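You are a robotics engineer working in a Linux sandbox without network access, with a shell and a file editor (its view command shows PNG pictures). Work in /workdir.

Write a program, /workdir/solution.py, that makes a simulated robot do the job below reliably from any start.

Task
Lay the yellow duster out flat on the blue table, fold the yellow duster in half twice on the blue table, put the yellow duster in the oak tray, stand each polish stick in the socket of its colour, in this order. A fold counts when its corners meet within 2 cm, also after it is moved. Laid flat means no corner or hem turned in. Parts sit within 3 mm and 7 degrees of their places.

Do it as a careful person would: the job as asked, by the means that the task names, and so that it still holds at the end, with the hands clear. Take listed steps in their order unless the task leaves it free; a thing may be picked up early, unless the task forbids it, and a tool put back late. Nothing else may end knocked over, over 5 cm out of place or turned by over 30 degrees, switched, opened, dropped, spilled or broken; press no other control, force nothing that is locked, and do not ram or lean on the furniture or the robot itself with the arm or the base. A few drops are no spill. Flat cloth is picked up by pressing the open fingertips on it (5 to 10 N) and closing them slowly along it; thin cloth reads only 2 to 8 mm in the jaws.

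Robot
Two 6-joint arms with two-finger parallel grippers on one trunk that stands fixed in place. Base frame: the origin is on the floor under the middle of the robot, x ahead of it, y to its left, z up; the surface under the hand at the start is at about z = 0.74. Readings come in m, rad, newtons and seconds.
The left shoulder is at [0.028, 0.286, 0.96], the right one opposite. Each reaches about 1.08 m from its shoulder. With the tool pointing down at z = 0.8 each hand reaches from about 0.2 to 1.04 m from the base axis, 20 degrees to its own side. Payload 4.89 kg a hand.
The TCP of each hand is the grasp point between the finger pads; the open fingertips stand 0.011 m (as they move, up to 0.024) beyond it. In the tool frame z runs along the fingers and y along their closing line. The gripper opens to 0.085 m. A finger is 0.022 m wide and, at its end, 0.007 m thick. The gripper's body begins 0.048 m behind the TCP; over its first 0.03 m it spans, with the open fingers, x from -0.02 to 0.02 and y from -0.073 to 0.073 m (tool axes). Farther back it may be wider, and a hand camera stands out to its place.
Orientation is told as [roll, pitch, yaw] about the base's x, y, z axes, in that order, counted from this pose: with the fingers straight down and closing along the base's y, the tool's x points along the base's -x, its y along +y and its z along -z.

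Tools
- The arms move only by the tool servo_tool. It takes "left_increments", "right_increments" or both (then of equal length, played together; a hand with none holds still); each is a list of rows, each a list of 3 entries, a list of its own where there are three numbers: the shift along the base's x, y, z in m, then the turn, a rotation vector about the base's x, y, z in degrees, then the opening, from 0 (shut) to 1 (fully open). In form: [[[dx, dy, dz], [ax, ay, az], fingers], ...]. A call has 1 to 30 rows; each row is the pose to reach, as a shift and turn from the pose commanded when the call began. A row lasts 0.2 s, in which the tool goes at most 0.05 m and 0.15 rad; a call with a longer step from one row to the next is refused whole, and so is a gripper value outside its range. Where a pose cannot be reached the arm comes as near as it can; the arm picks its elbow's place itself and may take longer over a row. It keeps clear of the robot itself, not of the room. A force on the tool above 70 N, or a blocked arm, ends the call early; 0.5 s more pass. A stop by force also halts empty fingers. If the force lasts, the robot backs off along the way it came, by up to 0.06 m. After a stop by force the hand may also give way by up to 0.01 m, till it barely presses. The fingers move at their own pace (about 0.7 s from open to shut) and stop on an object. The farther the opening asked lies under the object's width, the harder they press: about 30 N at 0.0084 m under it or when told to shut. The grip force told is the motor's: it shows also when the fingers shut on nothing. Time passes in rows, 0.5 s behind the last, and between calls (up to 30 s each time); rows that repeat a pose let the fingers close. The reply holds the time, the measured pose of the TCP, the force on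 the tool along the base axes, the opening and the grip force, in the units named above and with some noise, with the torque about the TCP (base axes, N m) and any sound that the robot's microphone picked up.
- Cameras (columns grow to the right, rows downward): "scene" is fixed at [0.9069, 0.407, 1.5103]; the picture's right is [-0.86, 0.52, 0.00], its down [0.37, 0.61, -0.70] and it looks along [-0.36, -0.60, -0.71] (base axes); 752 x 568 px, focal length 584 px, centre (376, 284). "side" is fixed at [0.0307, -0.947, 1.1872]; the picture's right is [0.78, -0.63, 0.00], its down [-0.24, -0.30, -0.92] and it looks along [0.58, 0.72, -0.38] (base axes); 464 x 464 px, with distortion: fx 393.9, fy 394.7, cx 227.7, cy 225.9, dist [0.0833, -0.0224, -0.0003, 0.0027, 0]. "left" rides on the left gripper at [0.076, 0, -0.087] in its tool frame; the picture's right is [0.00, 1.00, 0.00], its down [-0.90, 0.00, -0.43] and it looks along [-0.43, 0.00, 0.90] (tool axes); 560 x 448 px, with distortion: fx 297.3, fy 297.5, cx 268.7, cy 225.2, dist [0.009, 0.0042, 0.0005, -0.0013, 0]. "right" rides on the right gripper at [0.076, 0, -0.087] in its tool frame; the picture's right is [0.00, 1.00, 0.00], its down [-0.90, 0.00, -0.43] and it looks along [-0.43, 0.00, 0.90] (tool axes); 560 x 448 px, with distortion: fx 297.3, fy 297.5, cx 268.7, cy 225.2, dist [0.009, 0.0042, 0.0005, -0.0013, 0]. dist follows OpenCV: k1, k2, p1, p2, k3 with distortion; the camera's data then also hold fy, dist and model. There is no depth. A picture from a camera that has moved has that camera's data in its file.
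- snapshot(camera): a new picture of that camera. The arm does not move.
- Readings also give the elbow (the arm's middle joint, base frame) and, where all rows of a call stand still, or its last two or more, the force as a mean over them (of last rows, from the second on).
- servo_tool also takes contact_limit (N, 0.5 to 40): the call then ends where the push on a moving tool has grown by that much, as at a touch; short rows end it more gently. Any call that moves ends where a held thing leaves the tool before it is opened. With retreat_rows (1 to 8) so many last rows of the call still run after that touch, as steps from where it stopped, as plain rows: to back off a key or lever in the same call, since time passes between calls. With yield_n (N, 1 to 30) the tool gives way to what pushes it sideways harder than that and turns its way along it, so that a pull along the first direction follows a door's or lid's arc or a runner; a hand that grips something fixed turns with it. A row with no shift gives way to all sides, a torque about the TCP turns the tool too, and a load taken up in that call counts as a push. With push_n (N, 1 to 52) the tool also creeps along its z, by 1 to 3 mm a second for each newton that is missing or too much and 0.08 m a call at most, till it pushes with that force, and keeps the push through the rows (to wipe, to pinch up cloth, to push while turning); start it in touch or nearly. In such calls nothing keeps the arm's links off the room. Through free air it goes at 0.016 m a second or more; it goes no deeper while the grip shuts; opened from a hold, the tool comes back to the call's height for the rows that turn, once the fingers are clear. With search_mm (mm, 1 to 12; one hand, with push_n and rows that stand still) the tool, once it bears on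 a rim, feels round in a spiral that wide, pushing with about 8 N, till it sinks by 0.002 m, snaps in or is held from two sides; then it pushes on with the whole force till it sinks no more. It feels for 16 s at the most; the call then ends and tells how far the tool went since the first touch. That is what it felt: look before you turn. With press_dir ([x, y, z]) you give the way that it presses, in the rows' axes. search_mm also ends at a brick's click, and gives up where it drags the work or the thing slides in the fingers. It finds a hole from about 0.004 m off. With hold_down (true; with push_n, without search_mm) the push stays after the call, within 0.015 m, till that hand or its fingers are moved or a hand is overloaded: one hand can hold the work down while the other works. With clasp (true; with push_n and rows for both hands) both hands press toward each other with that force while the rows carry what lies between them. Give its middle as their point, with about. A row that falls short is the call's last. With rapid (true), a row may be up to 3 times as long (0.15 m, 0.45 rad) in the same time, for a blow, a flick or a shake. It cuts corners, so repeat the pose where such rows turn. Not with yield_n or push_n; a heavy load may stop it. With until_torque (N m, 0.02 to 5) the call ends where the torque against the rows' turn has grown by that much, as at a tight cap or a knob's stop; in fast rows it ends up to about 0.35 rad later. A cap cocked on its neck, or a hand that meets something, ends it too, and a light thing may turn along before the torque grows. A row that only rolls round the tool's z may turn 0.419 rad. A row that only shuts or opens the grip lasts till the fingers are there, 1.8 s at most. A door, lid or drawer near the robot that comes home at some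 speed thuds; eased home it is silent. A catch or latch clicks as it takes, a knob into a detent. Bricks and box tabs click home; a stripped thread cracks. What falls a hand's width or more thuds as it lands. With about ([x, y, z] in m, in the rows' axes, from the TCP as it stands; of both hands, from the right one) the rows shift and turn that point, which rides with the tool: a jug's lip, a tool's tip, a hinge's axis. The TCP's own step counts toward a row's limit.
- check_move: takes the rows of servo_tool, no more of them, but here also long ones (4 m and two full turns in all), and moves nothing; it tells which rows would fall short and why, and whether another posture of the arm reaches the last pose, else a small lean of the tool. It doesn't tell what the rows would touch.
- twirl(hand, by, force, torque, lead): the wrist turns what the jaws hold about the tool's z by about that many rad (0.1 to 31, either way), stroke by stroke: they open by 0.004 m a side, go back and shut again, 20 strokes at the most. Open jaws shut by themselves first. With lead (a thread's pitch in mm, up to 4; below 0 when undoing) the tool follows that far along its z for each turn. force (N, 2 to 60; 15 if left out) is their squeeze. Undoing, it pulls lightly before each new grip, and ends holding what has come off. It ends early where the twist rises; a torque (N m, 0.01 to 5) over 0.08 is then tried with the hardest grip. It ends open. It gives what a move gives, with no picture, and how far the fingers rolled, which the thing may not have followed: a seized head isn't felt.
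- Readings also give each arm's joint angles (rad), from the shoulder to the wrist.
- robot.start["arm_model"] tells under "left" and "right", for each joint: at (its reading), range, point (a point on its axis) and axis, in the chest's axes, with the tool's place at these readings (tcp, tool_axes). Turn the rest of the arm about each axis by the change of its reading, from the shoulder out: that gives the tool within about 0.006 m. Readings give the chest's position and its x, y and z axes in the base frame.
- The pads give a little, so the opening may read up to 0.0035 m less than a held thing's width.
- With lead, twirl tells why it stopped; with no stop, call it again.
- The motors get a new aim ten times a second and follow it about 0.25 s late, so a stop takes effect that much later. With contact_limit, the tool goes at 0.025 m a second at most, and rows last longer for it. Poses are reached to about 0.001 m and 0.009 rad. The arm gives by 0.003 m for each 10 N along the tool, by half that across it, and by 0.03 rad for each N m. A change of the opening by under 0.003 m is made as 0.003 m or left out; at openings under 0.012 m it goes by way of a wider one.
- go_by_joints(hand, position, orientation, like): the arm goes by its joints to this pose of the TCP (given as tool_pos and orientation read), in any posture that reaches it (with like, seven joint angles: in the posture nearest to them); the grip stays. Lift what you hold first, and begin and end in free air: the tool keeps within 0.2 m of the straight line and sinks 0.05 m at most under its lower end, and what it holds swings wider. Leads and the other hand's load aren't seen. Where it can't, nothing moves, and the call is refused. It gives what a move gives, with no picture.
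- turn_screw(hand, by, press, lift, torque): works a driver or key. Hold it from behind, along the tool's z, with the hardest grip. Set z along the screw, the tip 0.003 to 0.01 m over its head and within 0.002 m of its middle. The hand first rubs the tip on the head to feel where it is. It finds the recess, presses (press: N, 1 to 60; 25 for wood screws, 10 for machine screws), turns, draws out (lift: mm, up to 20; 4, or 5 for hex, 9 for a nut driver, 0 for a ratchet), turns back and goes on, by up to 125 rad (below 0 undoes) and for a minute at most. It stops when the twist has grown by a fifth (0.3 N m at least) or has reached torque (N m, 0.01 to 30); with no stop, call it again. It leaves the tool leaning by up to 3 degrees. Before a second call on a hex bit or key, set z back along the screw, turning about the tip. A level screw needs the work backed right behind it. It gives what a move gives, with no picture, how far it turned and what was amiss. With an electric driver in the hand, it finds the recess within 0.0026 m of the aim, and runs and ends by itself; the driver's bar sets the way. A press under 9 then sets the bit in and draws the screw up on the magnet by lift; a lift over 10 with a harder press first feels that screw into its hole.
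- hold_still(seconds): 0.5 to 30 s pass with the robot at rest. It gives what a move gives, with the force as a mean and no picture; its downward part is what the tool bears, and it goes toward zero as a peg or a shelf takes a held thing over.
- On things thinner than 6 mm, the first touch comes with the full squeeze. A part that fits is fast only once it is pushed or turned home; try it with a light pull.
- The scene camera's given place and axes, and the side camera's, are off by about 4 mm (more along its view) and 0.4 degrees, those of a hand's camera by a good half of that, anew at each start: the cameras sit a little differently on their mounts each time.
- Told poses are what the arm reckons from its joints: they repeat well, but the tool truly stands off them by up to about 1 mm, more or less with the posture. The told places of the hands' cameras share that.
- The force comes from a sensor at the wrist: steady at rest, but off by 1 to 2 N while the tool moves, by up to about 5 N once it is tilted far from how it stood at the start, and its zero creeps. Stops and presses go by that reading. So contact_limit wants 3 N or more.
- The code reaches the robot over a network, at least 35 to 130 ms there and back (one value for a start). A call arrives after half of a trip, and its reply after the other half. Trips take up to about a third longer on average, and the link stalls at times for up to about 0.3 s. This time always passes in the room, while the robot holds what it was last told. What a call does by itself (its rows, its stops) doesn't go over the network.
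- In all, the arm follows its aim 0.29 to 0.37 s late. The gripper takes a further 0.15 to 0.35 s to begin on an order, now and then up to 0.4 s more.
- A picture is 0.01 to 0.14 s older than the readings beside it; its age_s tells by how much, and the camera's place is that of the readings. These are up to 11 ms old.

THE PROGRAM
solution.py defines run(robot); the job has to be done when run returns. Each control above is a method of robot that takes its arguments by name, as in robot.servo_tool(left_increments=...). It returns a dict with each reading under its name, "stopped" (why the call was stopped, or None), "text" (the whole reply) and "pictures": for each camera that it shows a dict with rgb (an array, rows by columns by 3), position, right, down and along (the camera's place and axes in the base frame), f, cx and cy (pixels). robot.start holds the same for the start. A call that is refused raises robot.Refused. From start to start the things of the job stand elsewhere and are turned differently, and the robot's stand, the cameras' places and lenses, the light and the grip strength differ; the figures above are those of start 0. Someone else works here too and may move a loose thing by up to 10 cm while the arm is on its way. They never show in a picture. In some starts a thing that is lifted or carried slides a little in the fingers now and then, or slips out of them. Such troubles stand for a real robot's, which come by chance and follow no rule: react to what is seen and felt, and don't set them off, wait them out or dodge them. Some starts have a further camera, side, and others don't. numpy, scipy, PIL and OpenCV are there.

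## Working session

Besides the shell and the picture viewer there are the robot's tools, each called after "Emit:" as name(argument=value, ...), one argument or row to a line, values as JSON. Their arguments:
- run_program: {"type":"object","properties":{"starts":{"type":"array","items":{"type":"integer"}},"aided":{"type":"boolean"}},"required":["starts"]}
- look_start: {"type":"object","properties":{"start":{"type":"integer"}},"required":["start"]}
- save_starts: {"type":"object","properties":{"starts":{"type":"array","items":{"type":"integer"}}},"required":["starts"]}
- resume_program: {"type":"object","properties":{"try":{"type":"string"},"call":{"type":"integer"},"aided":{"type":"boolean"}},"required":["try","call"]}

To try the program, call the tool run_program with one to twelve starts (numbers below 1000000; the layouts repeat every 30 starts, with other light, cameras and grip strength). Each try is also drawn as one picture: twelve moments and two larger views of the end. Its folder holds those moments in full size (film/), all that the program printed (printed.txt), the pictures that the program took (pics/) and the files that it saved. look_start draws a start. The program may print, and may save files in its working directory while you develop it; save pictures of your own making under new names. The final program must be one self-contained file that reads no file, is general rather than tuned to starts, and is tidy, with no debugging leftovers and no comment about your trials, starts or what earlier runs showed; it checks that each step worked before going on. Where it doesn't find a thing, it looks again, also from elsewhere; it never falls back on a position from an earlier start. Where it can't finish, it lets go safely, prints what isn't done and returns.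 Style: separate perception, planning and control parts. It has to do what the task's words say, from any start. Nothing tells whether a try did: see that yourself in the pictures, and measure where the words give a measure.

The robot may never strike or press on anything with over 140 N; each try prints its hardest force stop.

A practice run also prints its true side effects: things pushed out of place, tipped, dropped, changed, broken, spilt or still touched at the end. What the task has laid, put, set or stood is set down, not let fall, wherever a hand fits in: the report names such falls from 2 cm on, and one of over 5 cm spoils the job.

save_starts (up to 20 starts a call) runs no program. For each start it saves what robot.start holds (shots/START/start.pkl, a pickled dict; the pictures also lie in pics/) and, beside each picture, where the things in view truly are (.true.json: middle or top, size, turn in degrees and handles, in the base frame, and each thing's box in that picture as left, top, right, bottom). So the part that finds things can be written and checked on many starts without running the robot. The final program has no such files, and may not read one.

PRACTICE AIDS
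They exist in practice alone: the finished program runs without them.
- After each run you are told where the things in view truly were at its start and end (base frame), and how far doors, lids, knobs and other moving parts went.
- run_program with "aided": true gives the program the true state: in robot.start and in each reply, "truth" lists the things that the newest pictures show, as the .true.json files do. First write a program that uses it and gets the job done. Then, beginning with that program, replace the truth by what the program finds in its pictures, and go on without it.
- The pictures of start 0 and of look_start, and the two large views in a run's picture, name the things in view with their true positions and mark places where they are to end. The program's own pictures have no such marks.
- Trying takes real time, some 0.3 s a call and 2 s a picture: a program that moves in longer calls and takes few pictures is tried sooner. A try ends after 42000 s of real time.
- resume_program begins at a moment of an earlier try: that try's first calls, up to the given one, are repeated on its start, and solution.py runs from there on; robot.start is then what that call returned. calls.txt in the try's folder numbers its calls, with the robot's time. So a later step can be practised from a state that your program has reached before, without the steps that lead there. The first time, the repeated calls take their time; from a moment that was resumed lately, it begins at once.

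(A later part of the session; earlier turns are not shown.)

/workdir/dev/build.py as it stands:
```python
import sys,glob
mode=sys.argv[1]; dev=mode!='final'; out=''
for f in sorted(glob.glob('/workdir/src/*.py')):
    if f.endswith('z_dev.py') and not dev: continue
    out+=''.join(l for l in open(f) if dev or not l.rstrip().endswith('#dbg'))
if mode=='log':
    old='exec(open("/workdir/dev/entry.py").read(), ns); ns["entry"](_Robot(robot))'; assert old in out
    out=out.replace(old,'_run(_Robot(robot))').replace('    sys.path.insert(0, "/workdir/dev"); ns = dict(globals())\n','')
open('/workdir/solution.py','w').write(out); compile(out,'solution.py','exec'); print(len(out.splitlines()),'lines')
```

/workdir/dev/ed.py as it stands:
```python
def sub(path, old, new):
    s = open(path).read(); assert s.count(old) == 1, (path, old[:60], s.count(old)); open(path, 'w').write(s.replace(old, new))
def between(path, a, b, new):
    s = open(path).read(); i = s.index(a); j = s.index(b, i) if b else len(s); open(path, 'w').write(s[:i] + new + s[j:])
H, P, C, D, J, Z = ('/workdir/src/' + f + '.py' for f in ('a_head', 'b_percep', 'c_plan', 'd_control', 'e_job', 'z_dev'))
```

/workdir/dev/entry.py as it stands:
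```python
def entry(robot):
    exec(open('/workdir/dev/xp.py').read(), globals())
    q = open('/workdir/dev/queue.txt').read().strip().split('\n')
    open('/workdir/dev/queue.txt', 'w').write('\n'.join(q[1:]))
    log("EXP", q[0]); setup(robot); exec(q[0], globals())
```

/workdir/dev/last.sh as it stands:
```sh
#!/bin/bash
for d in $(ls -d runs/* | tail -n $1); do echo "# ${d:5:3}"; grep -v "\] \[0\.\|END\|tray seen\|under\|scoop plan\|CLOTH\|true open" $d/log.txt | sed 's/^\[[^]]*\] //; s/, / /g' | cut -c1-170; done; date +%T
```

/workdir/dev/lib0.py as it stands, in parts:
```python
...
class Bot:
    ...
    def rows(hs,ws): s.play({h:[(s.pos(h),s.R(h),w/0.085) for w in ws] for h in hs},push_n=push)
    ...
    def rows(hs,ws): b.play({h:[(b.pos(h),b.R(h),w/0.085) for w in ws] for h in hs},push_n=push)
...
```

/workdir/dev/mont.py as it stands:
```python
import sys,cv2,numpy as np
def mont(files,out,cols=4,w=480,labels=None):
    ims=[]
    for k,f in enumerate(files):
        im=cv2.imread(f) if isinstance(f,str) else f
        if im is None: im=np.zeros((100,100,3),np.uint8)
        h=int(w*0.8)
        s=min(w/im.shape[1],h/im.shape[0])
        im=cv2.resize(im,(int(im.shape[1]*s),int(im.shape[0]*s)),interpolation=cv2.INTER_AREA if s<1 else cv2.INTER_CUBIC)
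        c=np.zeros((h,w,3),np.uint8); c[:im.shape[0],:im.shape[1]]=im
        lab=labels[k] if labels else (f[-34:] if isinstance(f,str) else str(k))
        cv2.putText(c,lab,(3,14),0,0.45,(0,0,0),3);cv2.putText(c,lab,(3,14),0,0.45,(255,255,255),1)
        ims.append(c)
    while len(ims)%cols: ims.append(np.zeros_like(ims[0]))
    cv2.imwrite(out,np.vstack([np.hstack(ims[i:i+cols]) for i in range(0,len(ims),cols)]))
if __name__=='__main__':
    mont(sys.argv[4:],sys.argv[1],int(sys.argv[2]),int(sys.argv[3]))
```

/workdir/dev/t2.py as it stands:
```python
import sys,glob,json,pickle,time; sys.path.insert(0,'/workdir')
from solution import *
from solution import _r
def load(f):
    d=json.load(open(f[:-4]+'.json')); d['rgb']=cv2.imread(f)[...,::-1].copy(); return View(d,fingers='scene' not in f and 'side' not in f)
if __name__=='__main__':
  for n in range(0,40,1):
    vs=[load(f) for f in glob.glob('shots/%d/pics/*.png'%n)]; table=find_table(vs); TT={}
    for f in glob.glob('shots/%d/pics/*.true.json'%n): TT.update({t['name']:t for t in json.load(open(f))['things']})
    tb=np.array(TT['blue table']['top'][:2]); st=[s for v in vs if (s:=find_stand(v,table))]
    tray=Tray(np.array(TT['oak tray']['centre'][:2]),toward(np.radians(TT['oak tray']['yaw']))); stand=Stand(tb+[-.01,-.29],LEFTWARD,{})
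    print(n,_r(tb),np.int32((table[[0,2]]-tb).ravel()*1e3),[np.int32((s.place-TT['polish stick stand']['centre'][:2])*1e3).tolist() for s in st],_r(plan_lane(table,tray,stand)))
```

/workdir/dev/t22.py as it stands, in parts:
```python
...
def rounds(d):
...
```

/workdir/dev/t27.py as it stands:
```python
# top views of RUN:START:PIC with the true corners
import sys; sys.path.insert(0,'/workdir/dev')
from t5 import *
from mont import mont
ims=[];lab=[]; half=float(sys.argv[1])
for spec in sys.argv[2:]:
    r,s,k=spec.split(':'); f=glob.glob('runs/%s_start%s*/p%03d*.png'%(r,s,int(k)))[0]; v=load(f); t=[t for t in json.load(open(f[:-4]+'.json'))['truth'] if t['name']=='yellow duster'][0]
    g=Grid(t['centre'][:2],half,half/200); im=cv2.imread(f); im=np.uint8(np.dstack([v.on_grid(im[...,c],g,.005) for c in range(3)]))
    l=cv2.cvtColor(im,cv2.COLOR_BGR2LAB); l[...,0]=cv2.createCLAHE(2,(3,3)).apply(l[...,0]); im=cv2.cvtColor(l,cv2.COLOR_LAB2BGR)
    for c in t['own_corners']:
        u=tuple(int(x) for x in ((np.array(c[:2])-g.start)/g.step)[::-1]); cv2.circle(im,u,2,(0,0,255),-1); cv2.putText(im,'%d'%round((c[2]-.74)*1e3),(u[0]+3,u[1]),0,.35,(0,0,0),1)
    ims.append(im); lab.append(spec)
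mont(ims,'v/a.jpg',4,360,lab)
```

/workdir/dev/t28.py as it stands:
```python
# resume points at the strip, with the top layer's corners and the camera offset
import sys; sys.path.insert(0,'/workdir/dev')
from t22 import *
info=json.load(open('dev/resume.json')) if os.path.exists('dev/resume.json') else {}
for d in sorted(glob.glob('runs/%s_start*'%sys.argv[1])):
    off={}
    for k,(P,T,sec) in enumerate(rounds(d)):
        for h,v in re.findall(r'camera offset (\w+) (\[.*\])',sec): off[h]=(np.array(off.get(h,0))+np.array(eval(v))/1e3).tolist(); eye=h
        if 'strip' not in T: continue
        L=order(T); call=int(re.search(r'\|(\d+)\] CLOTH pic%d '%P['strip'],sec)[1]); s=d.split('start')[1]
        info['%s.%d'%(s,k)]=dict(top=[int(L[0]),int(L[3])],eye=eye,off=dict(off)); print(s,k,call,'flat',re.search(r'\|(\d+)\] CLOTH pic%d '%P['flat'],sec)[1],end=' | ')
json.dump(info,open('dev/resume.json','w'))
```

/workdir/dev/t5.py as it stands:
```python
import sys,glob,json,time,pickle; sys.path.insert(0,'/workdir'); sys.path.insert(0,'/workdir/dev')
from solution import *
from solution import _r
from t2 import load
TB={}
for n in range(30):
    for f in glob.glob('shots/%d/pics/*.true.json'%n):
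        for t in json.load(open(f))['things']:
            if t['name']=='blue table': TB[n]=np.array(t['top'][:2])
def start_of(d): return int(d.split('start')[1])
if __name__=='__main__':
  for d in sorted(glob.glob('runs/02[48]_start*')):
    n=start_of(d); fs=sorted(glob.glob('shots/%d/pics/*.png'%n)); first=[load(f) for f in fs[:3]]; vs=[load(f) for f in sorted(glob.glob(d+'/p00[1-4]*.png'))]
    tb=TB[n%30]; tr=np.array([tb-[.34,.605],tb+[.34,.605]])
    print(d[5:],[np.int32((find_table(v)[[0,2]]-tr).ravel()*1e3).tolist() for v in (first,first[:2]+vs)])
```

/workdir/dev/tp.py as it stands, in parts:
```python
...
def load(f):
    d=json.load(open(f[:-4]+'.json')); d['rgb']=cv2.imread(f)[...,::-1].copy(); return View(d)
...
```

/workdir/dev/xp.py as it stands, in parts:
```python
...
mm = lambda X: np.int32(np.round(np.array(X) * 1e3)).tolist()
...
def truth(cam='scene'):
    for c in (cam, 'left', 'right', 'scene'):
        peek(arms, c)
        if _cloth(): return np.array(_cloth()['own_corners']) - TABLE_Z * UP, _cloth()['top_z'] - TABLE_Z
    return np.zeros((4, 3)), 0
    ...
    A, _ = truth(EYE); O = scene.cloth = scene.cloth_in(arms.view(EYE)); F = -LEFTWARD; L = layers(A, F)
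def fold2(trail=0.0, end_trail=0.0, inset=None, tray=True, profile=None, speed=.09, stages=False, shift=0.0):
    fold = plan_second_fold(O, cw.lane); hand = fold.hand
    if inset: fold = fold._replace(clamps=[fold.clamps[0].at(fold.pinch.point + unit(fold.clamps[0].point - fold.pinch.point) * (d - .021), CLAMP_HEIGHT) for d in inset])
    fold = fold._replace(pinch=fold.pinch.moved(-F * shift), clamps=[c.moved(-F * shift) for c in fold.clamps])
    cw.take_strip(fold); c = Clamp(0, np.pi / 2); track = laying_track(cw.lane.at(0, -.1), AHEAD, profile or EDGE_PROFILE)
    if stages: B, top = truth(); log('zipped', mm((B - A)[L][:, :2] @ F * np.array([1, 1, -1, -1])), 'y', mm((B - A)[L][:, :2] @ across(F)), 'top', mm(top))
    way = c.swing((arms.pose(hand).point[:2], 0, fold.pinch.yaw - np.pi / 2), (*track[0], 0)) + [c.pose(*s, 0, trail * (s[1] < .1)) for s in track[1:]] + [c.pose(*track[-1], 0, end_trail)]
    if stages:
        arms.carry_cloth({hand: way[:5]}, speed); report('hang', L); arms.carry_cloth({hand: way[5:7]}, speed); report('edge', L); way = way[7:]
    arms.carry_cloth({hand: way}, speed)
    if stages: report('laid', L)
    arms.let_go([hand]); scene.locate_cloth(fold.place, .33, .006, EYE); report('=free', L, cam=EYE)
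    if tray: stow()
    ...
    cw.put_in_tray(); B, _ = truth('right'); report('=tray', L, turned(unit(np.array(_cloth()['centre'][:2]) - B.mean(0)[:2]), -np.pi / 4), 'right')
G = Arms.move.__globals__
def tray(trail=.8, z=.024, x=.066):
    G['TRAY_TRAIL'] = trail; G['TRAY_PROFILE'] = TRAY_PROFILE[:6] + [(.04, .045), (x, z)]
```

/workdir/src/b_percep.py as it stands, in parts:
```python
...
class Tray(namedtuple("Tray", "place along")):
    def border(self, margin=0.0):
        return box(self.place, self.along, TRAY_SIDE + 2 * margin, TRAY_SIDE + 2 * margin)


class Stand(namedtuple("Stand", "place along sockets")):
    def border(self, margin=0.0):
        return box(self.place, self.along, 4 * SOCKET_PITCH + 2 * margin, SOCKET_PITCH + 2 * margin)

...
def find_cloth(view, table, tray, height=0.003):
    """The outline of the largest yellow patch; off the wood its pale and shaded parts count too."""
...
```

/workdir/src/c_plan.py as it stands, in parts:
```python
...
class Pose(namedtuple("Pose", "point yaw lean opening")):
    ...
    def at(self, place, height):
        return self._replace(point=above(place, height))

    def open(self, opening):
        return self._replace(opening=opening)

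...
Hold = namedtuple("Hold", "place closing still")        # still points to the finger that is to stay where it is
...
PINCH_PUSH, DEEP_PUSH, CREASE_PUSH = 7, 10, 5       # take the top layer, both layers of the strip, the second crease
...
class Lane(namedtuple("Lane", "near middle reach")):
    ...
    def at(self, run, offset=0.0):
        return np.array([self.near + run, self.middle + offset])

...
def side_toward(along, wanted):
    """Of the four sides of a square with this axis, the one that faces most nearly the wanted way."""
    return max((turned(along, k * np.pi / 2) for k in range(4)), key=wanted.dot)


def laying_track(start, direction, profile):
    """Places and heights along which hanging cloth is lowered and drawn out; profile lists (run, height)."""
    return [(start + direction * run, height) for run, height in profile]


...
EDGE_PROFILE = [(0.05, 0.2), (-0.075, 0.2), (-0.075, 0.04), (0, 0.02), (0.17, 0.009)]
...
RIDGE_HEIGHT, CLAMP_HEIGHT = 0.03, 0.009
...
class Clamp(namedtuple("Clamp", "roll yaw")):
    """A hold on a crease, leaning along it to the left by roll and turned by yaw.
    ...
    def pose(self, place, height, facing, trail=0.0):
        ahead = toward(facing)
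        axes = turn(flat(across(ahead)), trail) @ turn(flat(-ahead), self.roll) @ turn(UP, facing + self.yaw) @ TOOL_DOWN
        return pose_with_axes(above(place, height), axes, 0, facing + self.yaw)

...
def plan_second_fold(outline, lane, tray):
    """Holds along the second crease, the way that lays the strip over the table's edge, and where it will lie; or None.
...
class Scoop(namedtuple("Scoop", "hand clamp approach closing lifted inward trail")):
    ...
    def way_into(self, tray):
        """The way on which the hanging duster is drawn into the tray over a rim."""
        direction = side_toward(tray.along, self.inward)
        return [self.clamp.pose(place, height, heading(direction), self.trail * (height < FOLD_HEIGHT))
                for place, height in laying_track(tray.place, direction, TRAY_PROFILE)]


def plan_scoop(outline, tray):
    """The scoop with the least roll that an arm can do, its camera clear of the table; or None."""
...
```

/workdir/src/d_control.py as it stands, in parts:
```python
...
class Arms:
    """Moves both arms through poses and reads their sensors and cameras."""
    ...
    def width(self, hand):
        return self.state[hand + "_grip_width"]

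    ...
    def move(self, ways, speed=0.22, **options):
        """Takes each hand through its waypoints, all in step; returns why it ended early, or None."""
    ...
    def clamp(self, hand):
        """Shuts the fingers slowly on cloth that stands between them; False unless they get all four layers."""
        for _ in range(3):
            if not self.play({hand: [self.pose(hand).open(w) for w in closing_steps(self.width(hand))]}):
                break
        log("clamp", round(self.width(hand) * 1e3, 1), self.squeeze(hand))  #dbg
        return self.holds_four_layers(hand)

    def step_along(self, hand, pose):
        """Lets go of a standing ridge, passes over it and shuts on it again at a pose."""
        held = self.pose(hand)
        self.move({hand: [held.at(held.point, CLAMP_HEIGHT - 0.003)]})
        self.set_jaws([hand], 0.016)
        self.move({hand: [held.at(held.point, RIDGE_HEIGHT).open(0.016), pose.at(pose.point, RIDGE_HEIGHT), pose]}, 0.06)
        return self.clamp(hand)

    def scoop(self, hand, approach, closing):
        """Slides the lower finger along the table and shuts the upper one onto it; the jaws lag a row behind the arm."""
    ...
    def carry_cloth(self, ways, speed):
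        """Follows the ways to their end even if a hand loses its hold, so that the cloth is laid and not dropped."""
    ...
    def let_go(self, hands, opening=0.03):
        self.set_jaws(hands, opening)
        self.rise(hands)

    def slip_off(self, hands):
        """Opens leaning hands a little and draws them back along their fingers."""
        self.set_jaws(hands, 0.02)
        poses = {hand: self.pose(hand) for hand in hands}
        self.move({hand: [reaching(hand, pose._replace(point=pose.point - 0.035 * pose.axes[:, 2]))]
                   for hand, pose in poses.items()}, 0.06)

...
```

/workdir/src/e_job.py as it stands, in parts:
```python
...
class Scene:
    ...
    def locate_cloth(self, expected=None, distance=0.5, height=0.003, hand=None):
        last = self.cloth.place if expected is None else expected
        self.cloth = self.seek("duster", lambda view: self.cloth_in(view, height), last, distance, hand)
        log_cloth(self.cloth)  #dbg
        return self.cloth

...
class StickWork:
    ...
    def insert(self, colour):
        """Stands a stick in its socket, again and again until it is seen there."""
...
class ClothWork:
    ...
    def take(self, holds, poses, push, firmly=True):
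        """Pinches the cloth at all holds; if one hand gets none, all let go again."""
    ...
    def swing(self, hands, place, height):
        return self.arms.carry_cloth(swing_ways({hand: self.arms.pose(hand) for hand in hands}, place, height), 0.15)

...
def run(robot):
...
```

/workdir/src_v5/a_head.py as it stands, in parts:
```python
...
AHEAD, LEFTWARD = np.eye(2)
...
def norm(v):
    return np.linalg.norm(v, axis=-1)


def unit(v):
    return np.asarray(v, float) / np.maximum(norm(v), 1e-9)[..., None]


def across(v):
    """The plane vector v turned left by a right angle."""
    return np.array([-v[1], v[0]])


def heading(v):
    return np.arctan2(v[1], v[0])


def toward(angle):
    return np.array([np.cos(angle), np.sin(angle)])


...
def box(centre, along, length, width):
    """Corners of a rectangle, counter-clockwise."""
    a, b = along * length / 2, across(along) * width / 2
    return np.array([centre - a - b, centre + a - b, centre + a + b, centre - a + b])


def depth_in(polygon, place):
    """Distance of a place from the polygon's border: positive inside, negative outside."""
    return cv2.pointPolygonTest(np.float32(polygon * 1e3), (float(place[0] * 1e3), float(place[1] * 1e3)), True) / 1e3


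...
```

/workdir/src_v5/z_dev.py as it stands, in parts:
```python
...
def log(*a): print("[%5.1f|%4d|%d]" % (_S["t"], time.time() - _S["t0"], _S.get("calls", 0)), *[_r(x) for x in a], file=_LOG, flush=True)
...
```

```bash
cd /workdir && python3 dev/seq.py 068; python3 dev/t22.py 068
```

```text
180: 35 B31 42 t 44 B20 92 s 100 i 99 t 100 B27 88 s 100 i 100 FLAT@409 100 B w2.4/2.4 g3 w7.2 r4.4 C4.4(31) C4.0(30) g9 S4.0(31) L3.6(30) g11 TRAY ok@549 !srch DONE@730
182: 22 26 one 34 one 28 one 47 t !short 47 t 47 one 36 t 34 t 35 B14 53 t 56 t 53 B16 64 t 66 B26 72 t 75 t 74 B21 73 t 74 B27 88 s 99 i 99 FLAT@721 99 B w2.4/7.2 r2.4 g7 w4.8 l2.4 C5.6(3) C2.9(26) g5 w5.1 l3.2 C3.5(25) C3.2(25) g17 AGAIN@886 28 one 44 t 40 t 41 B23 86 s 96 i 99 t 97 B28 82 s 92 t 89 t 89 B22 87 s 98 i 97 t 97 B27 92 s 99 i 99 FLAT@1400 99 B w2.9/2.4 l2.4 g7 w6.1 l4.0 C3.5(25) C3.5(9) g19 AGAIN@1515 28 one 27 one 39 t 40 t 46 B21 61 t 55 t 51 one !slip 27 t 27 one 31 t 30 B19 39 t 41 t 39 B21 37 t 38 B26 37 t 39 t 39 B24 54 t 54 B12 57 t 61 B27 91 s 99 i 99 FLAT@2304 99 B w5.1/2.9 l2.4 r2.4 g12 w6.4 l4.5 C4.0(26) C3.5(25) g14 S3.5(26) L3.2(25) g15 TRAY ok@2447 !srch DONE@2654
183: 30 31 B28 44 t 50 B17 47 t 50 B20 69 t 71 B26 90 s 100 i 100 FLAT@399 100 B w2.3/3.6 r2.3 g9 w2.3 C2.9(42) g5 w5.2 l3.6 C3.6(42) g15 S4.4(6) L3.6(4) g22 TRAY ok@583 !srch DONE@747
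184: 31 B33 54 t 55 B26 87 s 100 i 100 FLAT@277 100 B w4.8/2.9 l2.4 r2.4 g12 w4.3 C4.1(20) C4.1(21) g14 S4.3(20) L3.6(20) g8 TRAY ok@419 !srch DONE@551
185: 34 B29 51 t 51 B12 36 B21 28 t 33 B21 40 t 43 B18 63 t 62 B21 76 t 81 B26 87 s 100 i 100 FLAT@553 100 B w2.3/2.3 g15 w6.3 r4.3 C4.3(37) C3.6(38) g19 S3.6(37) L3.3(37) g22 TRAY ok@680 !srch DONE@844
186: 36 B32 46 t 42 B19 45 t 50 B21 71 t 74 B27 89 s 100 i 100 FLAT@407 100 B w2.7/2.4 l2.4 g4 w6.4 r4.4 C4.4(27) C4.0(27) g20 S6.4(6) L4.0(28) g10 TRAY ok@545 !srch DONE@675
188: 33 35 t 37 B12 69 t 73 B21 76 t 81 B28 85 s 86 t 86 B27 90 s 100 i 100 FLAT@416 100 B w2.4/2.4 g8 w6.1 r4.5 C4.5(25) C4.0(25) g19 S4.8(25) L4.0(25) g11 TRAY ok@545 !srch DONE@723
190: 26 B30 53 t 56 B27 90 s 100 i 100 FLAT@262 100 B w2.2/2.2 g7 w5.9 r4.4 C4.4(40) C4.1(40) g11 S4.1(40) L3.7(41) g7 TRAY ok@405 !srch !slip !srch DONE@670
191: 33 B22 70 t 71 B27 91 s 99 i 99 FLAT@275 99 B w2.4/2.4 g12 w3.6 C4.0(38) C4.0(39) g15 S3.6(38) L2.7(38) g14 TRAY ok@406 !srch DONE@613
192: 36 B30 54 t 56 B33 47 t 48 B21 66 t 73 B17 73 t 75 B26 97 s 100 i 100 FLAT@450 100 B w2.5/2.5 g11 w4.7 r3.6 C4.0(44) C3.6(45) g46 AGAIN@552 25 one 28 B12 35 B26 37 t 38 B26 30 t 28 B23 32 t 33 B25 30 one 38 t 37 B 36 B16 28 t 30 B13 27 t 28 B22 55 t 56 B24 82 s 96 i 99 FLAT@1221 99 B w2.9/2.9 l2.5 g6 w4.7 r3.6 C3.6(44) g16 S4.0(44) L3.2(44) g14 TRAY ok@1364 !srch !slip !short !srch DONE@1599
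194: 35 B31 45 t 51 B23 81 s 88 t 87 B27 92 s 100 i 100 FLAT@347 100 B w2.4/2.4 g4 w5.1 r3.9 C3.9(37) C3.9(36) g9 S3.6(36) L3.3(36) g11 TRAY ok@476 !srch DONE@615
208: 34 t 41 t 49 B29 73 t 71 t 70 B27 91 s 100 i 100 FLAT@314 100 B w2.5/2.5 g6 w5.1 r3.6 C3.6(44) C3.6(43) g8 S3.2(43) L2.9(43) g15 TRAY ok@443 !srch DONE@622
180 f1  -2  -2  -1   0 |f x   4   1  -1   2 y  -3   1  -1   5 z 4 g 9 |t x   9   1  -1   4 y  -2  -1   1  -3 z 4 g11
182 f1  -4   1   0  -1 |f x  -7   3  -3 -12 y   8   7  -7   0 z 4 g17
182 f1   2  -3  -5  -5 |f x -16   0   0 -17 y  11   1  -1   9 z 5 g19
182 f1   0  -9  -8  -9 |f x  -8   1  -1 -12 y   3   1  -1   1 z 6 g14 |t x  -9   1  -1 -13 y   6  -2   2   3 z 7 g15
183 f1  -3   0  -3   5 |f x  -2  -4   4  11 y  -4   2  -2  -1 z 6 g15 |t x  10  -1   1   6 y -17   2  -2   1 z 4 g22
184 f1  -1   2  -4   0 |f x   6  -2   2   1 y -11  -2   2   2 z 5 g14 |t x   4  -2   2   4 y  -6   0   0  -3 z 4 g 8
185 f1   1  -2  -3  -2 |f x   4   1  -1   5 y  -2  -1   1  -1 z19 g19 |t x  10   0   0   8 y  -4  -1   1  -9 z19 g22
186 f1  -1   0  -1   0 |f x  10   0   0   2 y -16  -1   1   3 z 3 g20 |t x   6  -1   1   3 y  -7   1  -1  -1 z 5 g10
188 f1  -2   6   0   8 |f x   7   0   0   4 y  -9   0   0   8 z10 g19 |t x   6   0   0   4 y  -2   2  -2   2 z10 g11
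190 f1  -6   1  -2  -2 |f x   3  -1   1   1 y  -9  -1   1   0 z 6 g11 |t x   1  -2   2   2 y  -5   0   0   0 z 6 g 7
191 f1  -3  -6   1  -6 |f x   7  -2   2  10 y  -2   3  -3  -4 z 6 g15 |t x  10  -1   1  11 y  -1  -1   1  -8 z 6 g14
192 f1   1   7  -4   5 |f x   2   0   0  -4 y  -8  -2   2  37 z 6 g46
192 f1  -1   1  -2   0 |f x   3  -1   1   0 y  -8  -2   2   3 z11 g16 |t x   6  -1   1   9 y  -7   2  -2  -8 z 8 g14
194 f1  -4   0   0  -4 |f x   2  -2   2   5 y  -5   4  -4  -1 z 5 g 9 |t x   7   0   0   8 y  -7   0   0  -7 z 4 g11
208 f1  -6  -2  -2  -6 |f x   2  -1   1   4 y  -6   2  -2  -5 z 2 g 8 |t x   6   0   0   9 y  -4   0   0 -13 z 4 g15
```

```bash
cd /workdir; python3 dev/t28.py 068; python3 - <<'EOF'
import sys,subprocess; sys.path.insert(0,'/workdir/dev')
from t22 import *
a=[]
for s,k,keys in ((192,0,('strip','f2')),(185,0,('strip','tray')),(183,0,('f2','tray')),(182,1,('f2',)),(186,0,('f2',))):
    P=list(rounds('runs/068_start%d'%s))[k][0]; a+=['068:%d:%d'%(s,P[x]) for x in keys]
subprocess.run(['python3','dev/t27.py','.16']+a)
EOF
```

```text
180 0 199 flat 186 | 182 0 310 flat 279 | 182 1 540 flat 525 | 182 2 844 flat 828 | 183 0 190 flat 164 | 184 0 148 flat 132 | 185 0 237 flat 224 | 186 0 191 flat 177 | 188 0 191 flat 178 | 190 0 134 flat 120 | 191 0 145 flat 132 | 192 0 207 flat 194 | 192 1 487 flat 473 | 194 0 172 flat 159 | 208 0 155 flat 140 | 
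```

View /workdir/v/a.jpg

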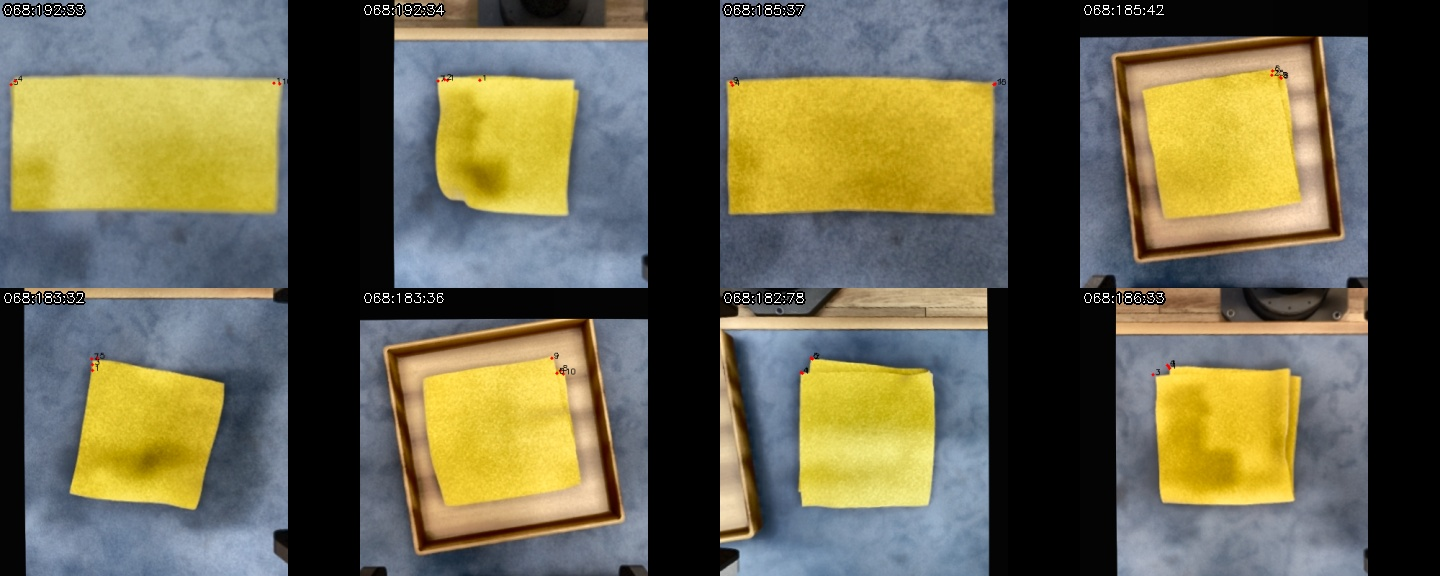

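```bash
cd /workdir && python3 - <<'EOF'
import sys; sys.path.insert(0,'/workdir/dev')
from ed import *
between('/workdir/dev/xp.py', 'def fold2(', None, '''G = Arms.move.__globals__
def rep(tag, u=AHEAD):
    B, top = truth(); X = (B[L] - B[L[1:3]].mean(0))[:, :2] @ np.array([u, across(u)]).T
    log('=' + tag, 'top', mm(X[0]), 'in', mm(X[2] - X[1]), 'bot', mm(X[3]), 'g%d' % (norm(X[:, None] - X).max() * 1e3), 'h%d' % (top * 1e3))
def zipit(insets=(.048, .075), firmly=True):
    fold = plan_second_fold(O, cw.lane, scene.tray); hand = fold.hand; p = fold.pinch
    cw.take({hand: Hold(p.point[:2], p.closing, np.zeros(2))}, {hand: p}, DEEP_PUSH, firmly)
    for d in insets: arms.step_along(hand, fold.clamps[0].at(p.point + unit(fold.clamps[0].point - p.point) * (d - .021), CLAMP_HEIGHT))
    return hand, p.yaw - np.pi / 2
def lays(hand, facing, trails, speed=.09):
    c = Clamp(0, np.pi / 2); track = laying_track(cw.lane.at(0, -.11), AHEAD, EDGE_PROFILE)
    for t in trails:
        here = arms.pose(hand).point[:2] - (facing == 0) * .06 * AHEAD
        arms.carry_cloth({hand: c.swing(here, facing, *track[0]) + [c.pose(*s, 0, t * (s[1] < .1)) for s in track[1:]] + [c.pose(*track[-1], 0)]}, speed); facing = 0; rep('edge%.1f' % t)
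    arms.let_go([hand]); return scene.locate_cloth(track[-1][0] - AHEAD * .06, .33, .006, EYE)
LOW = [(-.21, .23), (-.21, .075), (-.11, .055), (.02, .045), (.064, .027)]
def stows(o, variants):
    tray = scene.tray; sc = plan_scoop(o, tray); hand = sc.hand; arms.scoop(hand, sc.approach, sc.closing); arms.carry_cloth({hand: [sc.lifted]}, .09)
    for k, (d, t) in enumerate(variants):
        s = sc._replace(inward=-LEFTWARD if d == 'y' else AHEAD, trail=t); u = side_toward(tray.along, s.inward); way = s.way_into(tray)
        if d == 'low': way = [s.clamp.pose(p, h, heading(u), t * (h < .1)) for p, h in laying_track(tray.place, u, LOW)]
        arms.carry_cloth({hand: way}, .08); rep('tray %s %.1f w%.1f' % (d, t, arms.width(hand) * 1e3), u)
        if k < len(variants) - 1: arms.carry_cloth({hand: [s.clamp.pose(tray.place, .22, heading(u))]}, .09)
    arms.slip_off([hand]); rep('free', u)
''')
EOF
python3 dev/build.py dev; sed -i 's/END\\|tray seen/END\\|clamp\\|tray seen/' dev/last.sh; Q="strip(); stows(lays(*zipit(firmly=False),(.3,.6,0,.3)),[('y',.8),('y',.5),('x',.8),('low',.8),('low',.5),('x',.5)])"; printf '%s\n' "$Q" "$Q" "$Q" > dev/queue.txt
```

```text
2010 lines
```

Emit:
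resume_program(
  try="061_start164",
  call=168,
  aided=true,
)

```text
start 164: the program ran to its end; ended at 573 s after 61 calls; force stops 0; side effects: none; picture: runs/069_start164/film.png
truly, at the start (base frame, m): yellow duster middle [0.584, -0.005, 0.76], its own corners [[0.58, 0.073, 0.741], [0.693, -0.043, 0.741], [0.545, -0.015, 0.772], [0.527, 0.061, 0.741]], 35% lying open; blue table top [0.798, -0.205, 0.74], turned -90.0 degrees; duster tray top [0.604, -0.529, 0.745], turned -85.0 degrees; red polish stick middle [0.811, 0.217, 0.77], turned 144.0 degrees; white polish stick middle [0.797, -0.04, 0.77], turned -9.0 degrees; green polish stick middle [0.811, 0.009, 0.77], turned -97.0 degrees; blue polish stick middle [0.885, -0.091, 0.77], turned -40.0 degrees; oak tray middle [0.604, -0.529, 0.754], turned -85.0 degrees; polish stick stand middle [0.788, -0.495, 0.754], turned -90.0 degrees
truly, at the end (base frame, m): yellow duster middle [0.61, -0.529, 0.749], its own corners [[0.554, -0.605, 0.746], [0.547, -0.605, 0.751], [0.538, -0.599, 0.753], [0.539, -0.599, 0.751]], 27% lying open; blue table top [0.798, -0.205, 0.74], turned -90.0 degrees; duster tray top [0.604, -0.529, 0.745], turned -85.0 degrees; red polish stick middle [0.57, 0.299, 0.77], turned 144.0 degrees; white polish stick middle [0.909, -0.34, 0.77], turned -9.0 degrees; green polish stick middle [0.809, 0.299, 0.77], turned -98.0 degrees; blue polish stick middle [0.668, -0.34, 0.77], turned -40.0 degrees; polish stick stand middle [0.788, -0.495, 0.754], turned -90.0 degrees; oak tray middle [0.604, -0.529, 0.754], turned -85.0 degrees
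```

Emit:
resume_program(
  try="068_start186",
  call=191,
  aided=true,
)

```text
start 186: the program ran to its end; ended at 640 s after 61 calls; force stops 0; side effects: none; picture: runs/070_start186/film.png
truly, at the start (base frame, m): yellow duster middle [0.568, 0.043, 0.756], its own corners [[0.621, 0.098, 0.741], [0.632, -0.036, 0.741], [0.514, 0.046, 0.778], [0.523, 0.112, 0.741]], 36% lying open; blue table top [0.748, -0.255, 0.74], turned -90.0 degrees; duster tray top [0.546, -0.589, 0.745], turned -83.0 degrees; red polish stick middle [0.815, 0.075, 0.77], turned 67.0 degrees; white polish stick middle [0.733, -0.11, 0.77], turned 145.0 degrees; green polish stick middle [0.815, 0.161, 0.77], turned -101.0 degrees; blue polish stick middle [0.854, -0.148, 0.77], turned -138.0 degrees; oak tray middle [0.546, -0.589, 0.754], turned -83.0 degrees
truly, at the end (base frame, m): yellow duster middle [0.55, -0.588, 0.749], its own corners [[0.496, -0.673, 0.749], [0.481, -0.656, 0.749], [0.485, -0.663, 0.748], [0.492, -0.661, 0.746]], 28% lying open; blue table top [0.748, -0.255, 0.74], turned -90.0 degrees; duster tray top [0.546, -0.589, 0.745], turned -83.0 degrees; red polish stick middle [0.521, 0.254, 0.77], turned 66.0 degrees; white polish stick middle [0.619, -0.384, 0.77], turned 146.0 degrees; green polish stick middle [0.622, 0.255, 0.77], turned -101.0 degrees; blue polish stick middle [0.858, -0.384, 0.77], turned -138.0 degrees; oak tray middle [0.546, -0.589, 0.754], turned -83.0 degrees; polish stick stand middle [0.738, -0.545, 0.754], turned -90.0 degrees
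```

Emit:
resume_program(
  try="068_start184",
  call=148,
  aided=true,
)

```text
start 184: the program ran to its end; ended at 507 s after 61 calls; force stops 0; side effects: none; picture: runs/071_start184/film.png
truly, at the start (base frame, m): yellow duster middle [0.487, 0.126, 0.759], its own corners [[0.518, 0.198, 0.741], [0.55, 0.06, 0.741], [0.439, 0.122, 0.789], [0.442, 0.207, 0.741]], 31% lying open; blue table top [0.698, -0.155, 0.74], turned -90.0 degrees; duster tray top [0.5, -0.491, 0.745], turned -81.0 degrees; red polish stick middle [0.719, -0.041, 0.77], turned -43.0 degrees; white polish stick middle [0.745, 0.277, 0.77], turned -23.0 degrees; green polish stick middle [0.696, 0.098, 0.77], turned -79.0 degrees; blue polish stick middle [0.638, 0.259, 0.77], turned 176.0 degrees; oak tray middle [0.5, -0.491, 0.754], turned -81.0 degrees; polish stick stand middle [0.688, -0.445, 0.754], turned -90.0 degrees
truly, at the end (base frame, m): yellow duster middle [0.502, -0.488, 0.749], its own corners [[0.449, -0.574, 0.746], [0.429, -0.553, 0.749], [0.436, -0.56, 0.748], [0.447, -0.564, 0.746]], 28% lying open; blue table top [0.698, -0.155, 0.74], turned -90.0 degrees; duster tray top [0.5, -0.491, 0.745], turned -81.0 degrees; red polish stick middle [0.813, -0.324, 0.77], turned -43.0 degrees; white polish stick middle [0.453, 0.375, 0.77], turned -23.0 degrees; green polish stick middle [0.412, 0.315, 0.77], turned -79.0 degrees; blue polish stick middle [0.554, 0.315, 0.77], turned 175.0 degrees; oak tray middle [0.5, -0.491, 0.754], turned -81.0 degrees; polish stick stand middle [0.688, -0.445, 0.754], turned -90.0 degrees
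```

```bash
cd /workdir && dev/last.sh 3 | grep -v EXP
```

```text
# 069
pinch [['right' 5.6 4.2]]
=edge0.3 top [1 -7] in [1 -3] bot [12 -10] g16 h26
=edge0.6 top [2 -6] in [0 -1] bot [7 -4] g8 h27
=edge0.0 top [-1 -3] in [0 -1] bot [13 -8] g15 h26
=edge0.3 top [1 -4] in [0 -3] bot [11 -7] g14 h26
scoop 3.6 42.7
=tray y 0.8 w3.3 top [7 -6] in [0 -1] bot [12 -11] g16 h35
=tray y 0.5 w3.3 top [5 -6] in [2 -3] bot [15 -14] g22 h37
=tray x 0.8 w3.3 top [7 -5] in [2 -3] bot [13 -10] g18 h35
=tray low 0.8 w2.6 top [7 -5] in [1 -4] bot [9 -4] g11 h38
=tray low 0.5 w2.6 top [6 -5] in [-1 -1] bot [11 -2] g12 h39
=tray x 0.5 w2.6 top [8 -7] in [2 0] bot [14 -7] g17 h37
=free top [8 -7] in [1 0] bot [15 -7] g17 h23
# 070
pinch [['right' 6.8 3.9]]
=edge0.3 top [3 -10] in [1 7] bot [1 5] g14 h28
=edge0.6 top [10 -16] in [2 2] bot [1 3] g21 h32
=edge0.0 top [-1 -9] in [4 3] bot [1 3] g11 h25
=edge0.3 top [6 -17] in [4 3] bot [1 2] g18 h29
scoop 7.2 3.6
=tray y 0.8 w4.0 top [7 -10] in [1 -2] bot [5 -5] g13 h33
=tray y 0.5 w4.0 top [5 -9] in [3 -3] bot [6 -5] g12 h35
=tray x 0.8 w3.6 top [9 -12] in [2 -5] bot [6 -3] g17 h33
=tray low 0.8 w3.2 top [11 -14] in [3 -8] bot [5 -2] g22 h36
=tray low 0.5 w3.2 top [11 -16] in [3 -6] bot [7 -1] g23 h39
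=tray x 0.5 w3.2 top [11 -15] in [4 -9] bot [9 -3] g23 h35
=free top [11 -15] in [3 -7] bot [9 -3] g22 h29
# 071
pinch [['right' 4.3 20.8]]
=edge0.3 top [-1 -8] in [3 5] bot [2 6] g13 h25
=edge0.6 top [7 -14] in [4 2] bot [0 2] g17 h26
=edge0.0 top [1 -9] in [4 1] bot [-1 2] g10 h28
=edge0.3 top [3 -11] in [5 1] bot [-1 -1] g11 h29
scoop 4.3 21.0
=tray y 0.8 w4.1 top [6 -9] in [4 -4] bot [5 -7] g13 h33
=tray y 0.5 w3.6 top [5 -9] in [4 -4] bot [8 -9] g15 h36
=tray x 0.8 w3.6 top [9 -14] in [5 -7] bot [7 -7] g20 h33
=tray low 0.8 w3.1 top [12 -17] in [6 -8] bot [8 -6] g25 h35
=tray low 0.5 w3.1 top [14 -19] in [6 -9] bot [11 -8] g28 h38
=tray x 0.5 w3.1 top [13 -19] in [5 -9] bot [13 -10] g28 h35
=free top [14 -20] in [6 -8] bot [13 -10] g28 h27
03:25:12
```

```bash
cd /workdir && cat > dev/t29.py <<'EOF'
# outlines of folded dusters with their true gaps -> /tmp/F.pkl
import sys,re; sys.path.insert(0,'/workdir/dev')
from t5 import *
from multiprocessing import Pool
cv2.setNumThreads(1)
TR={}
for n in range(30):
    for f in glob.glob('shots/%d/pics/*.true.json'%n):
        for t in json.load(open(f))['things']:
            if t['name']=='oak tray': TR[n]=Tray(np.array(t['centre'][:2]),toward(np.radians(t['yaw'])))
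def job(a):
    d,k=a; f=glob.glob(d+'/p%03d*.png'%k)[0]; n=int(d.split('start')[1].split('_')[0])%30
    t=[t for t in json.load(open(f[:-4]+'.json'))['truth'] if t['name']=='yellow duster'][0]; B=np.array(t['own_corners']); v=load(f)
    intray=depth_in(TR[n].border(),t['centre'])>0
    if v.origin[2]>1.1: return None
    o=find_cloth(v,box(TB[n],AHEAD,.68,1.21),TR[n],.011 if intray else .006)
    return o and dict(id='%s:%s:%d'%(d[5:8],d.split('start')[1],k),tray=intray,B=B,pts=o.points,along=o.along,l=o.length,w=o.width,area=o.area,place=o.place,cam=v.origin)
J=[]
for d in sorted(glob.glob('runs/*_start*')):
    if int(d[5:8])<int(sys.argv[1]): continue
    L=open(d+'/log.txt').read().split('\n') if os.path.exists(d+'/log.txt') else []; last=None
    for a,b in zip(L,L[1:]):
        m=re.search(r'CLOTH pic(\d+)',a); n=re.search(r'gaps \[(.*?)\]',b)
        if m and n:
            g=np.array(list(map(int,n[1].split(','))))
            if g.max()<50 and (last is None or abs(g-last).max()>1): J.append((d,int(m[1])))
            last=g
with Pool(2) as p: R=[r for r in p.map(job,J) if r]
pickle.dump(R,open('/tmp/F.pkl','wb')); print(len(R))
EOF
python3 dev/t29.py 59; cat > dev/t30.py <<'EOF'
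import sys; sys.path.insert(0,'/workdir/dev')
from t5 import *
R=pickle.load(open('/tmp/F.pkl','rb')); rows=[]
for r in R:
    B=r['B']; g=norm(B[:,None,:2]-B[:,:2]).max()*1e3; p=r['pts']; st=[]
    for k in range(4):
        h=heading(r['along'])+np.pi/4+k*np.pi/2; a,b=(p[np.argmax(p@toward(h+s*.52))] for s in (1,-1)); st.append((norm((a+b)/2-B[:,:2].mean(0)),norm(a-b)*1e3))
    st.sort(); rows.append((g,'%s%s g%d L%d W%d f%d s%d/%d'%(r['id'][1:],'T'*r['tray'],g,r['l']*1e3,r['w']*1e3,100*r['area']/r['l']/r['w'],st[0][1],max(x[1] for x in st[1:]))))
print(' | '.join(s for g,s in sorted(rows)))
EOF
python3 dev/t30.py
```

```text
95
61:160:35T g5 L150 W149 f96 s5/5 | 68:190:31T g5 L151 W150 f97 s9/5 | 68:185:38 g5 L152 W152 f96 s3/5 | 59:129:36T g6 L151 W148 f95 s11/7 | 61:176:39T g6 L154 W150 f96 s9/7 | 68:188:36T g7 L152 W150 f95 s7/7 | 67:164:9T g7 L155 W149 f95 s7/7 | 59:123:39T g7 L150 W147 f95 s11/9 | 68:180:36 g8 L151 W150 f96 s7/5 | 61:157:34T g8 L150 W145 f96 s3/5 | 61:159:30 g8 L150 W150 f95 s5/3 | 68:208:31 g8 L155 W152 f96 s11/5 | 59:121:59T g8 L153 W146 f95 s5/12 | 61:174:46T g8 L151 W147 f97 s5/5 | 68:184:33T g8 L155 W149 f96 s13/3 | 61:170:34T g9 L151 W147 f96 s6/5 | 61:176:34 g9 L155 W153 f95 s5/5 | 61:159:35T g9 L149 W147 f96 s5/5 | 61:174:41 g9 L154 W151 f95 s3/5 | 61:179:44T g9 L154 W150 f96 s3/5 | 68:194:32 g9 L152 W150 f96 s11/5 | 59:141:51T g9 L150 W145 f94 s3/12 | 59:144:36T g10 L147 W144 f95 s9/7 | 68:190:27 g10 L155 W154 f96 s13/11 | 64:164:3 g10 L157 W152 f96 s9/5 | 61:166:36T g10 L151 W145 f95 s5/5 | 59:141:46 g10 L152 W147 f91 s5/3 | 63:164:7 g10 L157 W152 f96 s9/3 | 68:186:37T g10 L151 W149 f95 s15/5 | 68:180:40T g10 L153 W148 f96 s9/6 | 68:194:36T g10 L153 W147 f95 s13/5 | 59:121:54 g10 L156 W148 f93 s5/14 | 61:160:30 g10 L152 W150 f96 s5/7 |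 59:123:34 g10 L151 W149 f94 s5/11 | 71:184:7 g11 L153 W151 f95 s14/13 | 67:164:3 g12 L157 W152 f96 s15/9 | 59:130:49T g12 L148 W147 f94 s15/7 | 61:174:29 g12 L158 W152 f94 s5/22 | 68:192:69 g12 L156 W150 f96 s3/9 | 59:136:43T g12 L153 W148 f96 s7/7 | 61:170:29 g12 L154 W154 f95 s3/15 | 68:185:42T g12 L156 W149 f95 s15/5 | 61:179:39 g13 L152 W152 f96 s2/5 | 68:182:116 g13 L158 W149 f95 s5/12 | 61:151:26 g13 L150 W149 f97 s3/5 | 61:157:29 g13 L149 W148 f96 s3/7 | 60:26:8 g13 L153 W151 f95 s5/9 | 68:191:34T g13 L155 W149 f94 s19/11 | 68:192:73T g13 L153 W148 f96 s11/5 | 61:166:31 g13 L151 W146 f96 s3/3 | 68:184:29 g13 L154 W153 f94 s14/13 | 69:164:7 g14 L155 W155 f96 s9/7 | 68:182:120T g14 L159 W149 f95 s3/15 | 68:191:30 g14 L155 W148 f95 s9/5 | 61:151:31T g14 L154 W152 f95 s18/5 | 61:178:33 g14 L153 W152 f95 s3/5 | 68:183:32 g14 L154 W150 f93 s7/11 | 59:129:31 g15 L154 W150 f93 s9/11 | 64:164:9T g15 L157 W154 f93 s19/9 | 68:208:35T g15 L156 W155 f93 s20/5 | 59:125:32 g16 L151 W146 f93 s13/7 | 66:164:3 g16 L156 W150 f90 s13/73 | 61:164:77 g16 L157 W154 f95 s3/16 | 68:182:52 g17 L160 W159 f91 s16/27 | 68:188:32 g17 L159 W156 f94 s16/13 | 61:164:58 g18 L158 W154 f95 s22/5 | 59:130:44 g18 L154 W151 f92 s11/11 | 66:164:9T g18 L161 W154 f92 s20/11 | 70:186:7 g18 L160 W152 f93 s24/19 | 59:125:37T g19 L150 W149 f93 s20/7 | 59:146:46 g19 L161 W151 f91 s13/19 | 68:182:78 g19 L164 W151 f92 s22/15 | 59:144:31 g19 L152 W148 f94 s3/7 | 59:146:32 g20 L158 W151 f93 s3/14 | 68:186:33 g20 L160 W152 f93 s26/18 | 59:121:40 g20 L164 W154 f91 s22/19 | 61:164:31 g20 L157 W156 f95 s23/3 | 65:164:3 g21 L162 W156 f93 s23/5 | 63:164:13T g21 L158 W156 f94 s23/5 | 59:136:38 g21 L153 W152 f95 s26/3 | 62:164:7 g22 L158 W155 f94 s23/5 | 68:183:36T g22 L157 W145 f95 s24/7 | 61:178:38T g23 L154 W147 f93 s7/7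 | 59:121:27 g23 L164 W152 f91 s16/21 | 59:149:33 g24 L154 W153 f92 s26/3 | 62:164:13T g26 L158 W155 f94 s30/5 | 59:134:78 g26 L153 W151 f93 s14/5 | 59:134:83T g27 L156 W155 f92 s28/5 | 65:164:9T g27 L160 W159 f91 s29/13 | 61:152:55 g29 L162 W158 f88 s5/26 | 59:134:36 g31 L166 W150 f88 s11/33 | 59:149:38T g32 L157 W151 f92 s33/5 | 59:146:70 g33 L167 W153 f88 s27/26 | 59:134:54 g43 L163 W155 f91 s42/5 | 68:192:34 g46 L155 W151 f91 s3/50
```

```bash
cd /workdir && cat > dev/t31.py <<'EOF'
import sys,re; sys.path.insert(0,'/workdir/dev')
from t5 import *
for d in sorted(glob.glob('runs/0[56][189]_start*')):
    L=open(d+'/log.txt').read().split('\n'); out=[]
    for i,l in enumerate(L):
        if m:=re.search(r'CLOTH pic(\d+)',l): pic=int(m[1])
        if '] LIFT' in l and not('left' in l and 'right' in l) and '{}' not in l:
            p=list(eval(l.split('LIFT ')[1]).values())[0][0]; t=[t for t in json.load(open(glob.glob(d+'/p%03d*.json'%pic)[0]))['truth'] if t['name']=='yellow duster'][0]; B=np.array(t['own_corners'])
            rest='\n'.join(L[i:]); w=re.findall(r"pinch \[\['\w+', ([\d.]+)|again \w+ ([\d.]+)",rest.split('CLOTH')[0]); n=len(re.findall('LIFT',re.split('FLAT|TROUBLE',rest)[0]))
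            out.append('%s d%d w%s >%s n%d'%('F' if norm(B[:,None]-B).max()<.06 else 'c',norm(B[:,:2]-p).min()*1e3,'/'.join(a or b for a,b in w),re.search(r'true open ([\d.]+)',rest)[1][2:],n))
    if out: print(d[5:8],d.split('start')[1],' | '.join(out))
EOF
python3 dev/t31.py
```

```text
059 121 F d31 w3.1/2.8 >45 n2 | F d129 w2.5/2.5 >37 n2
059 122 c d40 w4.8 >30 n10
059 130 c d18 w3.6 >30 n2
059 134 F d32 w3.2 >46 n4 | F d96 w8.0/8.0/7.1 >31 n4
059 146 F d130 w2.3 >43 n2 | F d153 w7.6 >19 n6
061 152 c d12 w11.7 >41 n8 | F d20 w3.5/2.9 >32 n14 | c d83 w3.5 >26 n13 | c d34 w5.3/2.4 >31 n12 | c d18 w5.9 >21 n11 | c d27 w0.9 >22 n10 | c d29 w4.4/3.3 >36 n9 | c d34 w6.4/2.0 >38 n6 | c d34 w2.4 >34 n4 | c d23 w2.4 >37 n3
061 164 F d113 w14.9 >23 n7 | c d42 w5.9 >36 n6 | F d112 w7.9 >25 n5 | c d43 w5.9/3.3 >38 n4
061 174 F d28 w2.8 >46 n2
068 182 c d45 w4.0 >34 n9 | c d59 w6.4/4.0 >29 n8 | c d29 w13.1 >47 n7 | c d36 w2.4 >36 n6 | F d126 w2.4/1.9 >44 n5 | F d170 w7.2/2.4 >27 n11 | c d21 w7.7/4.0/2.9 >39 n10 | c d32 w1.9 >27 n8 | c d41 w6.4/2.9 >31 n7
068 192 F d144 w2.9 >29 n12 | c d38 w2.5 >38 n6
```

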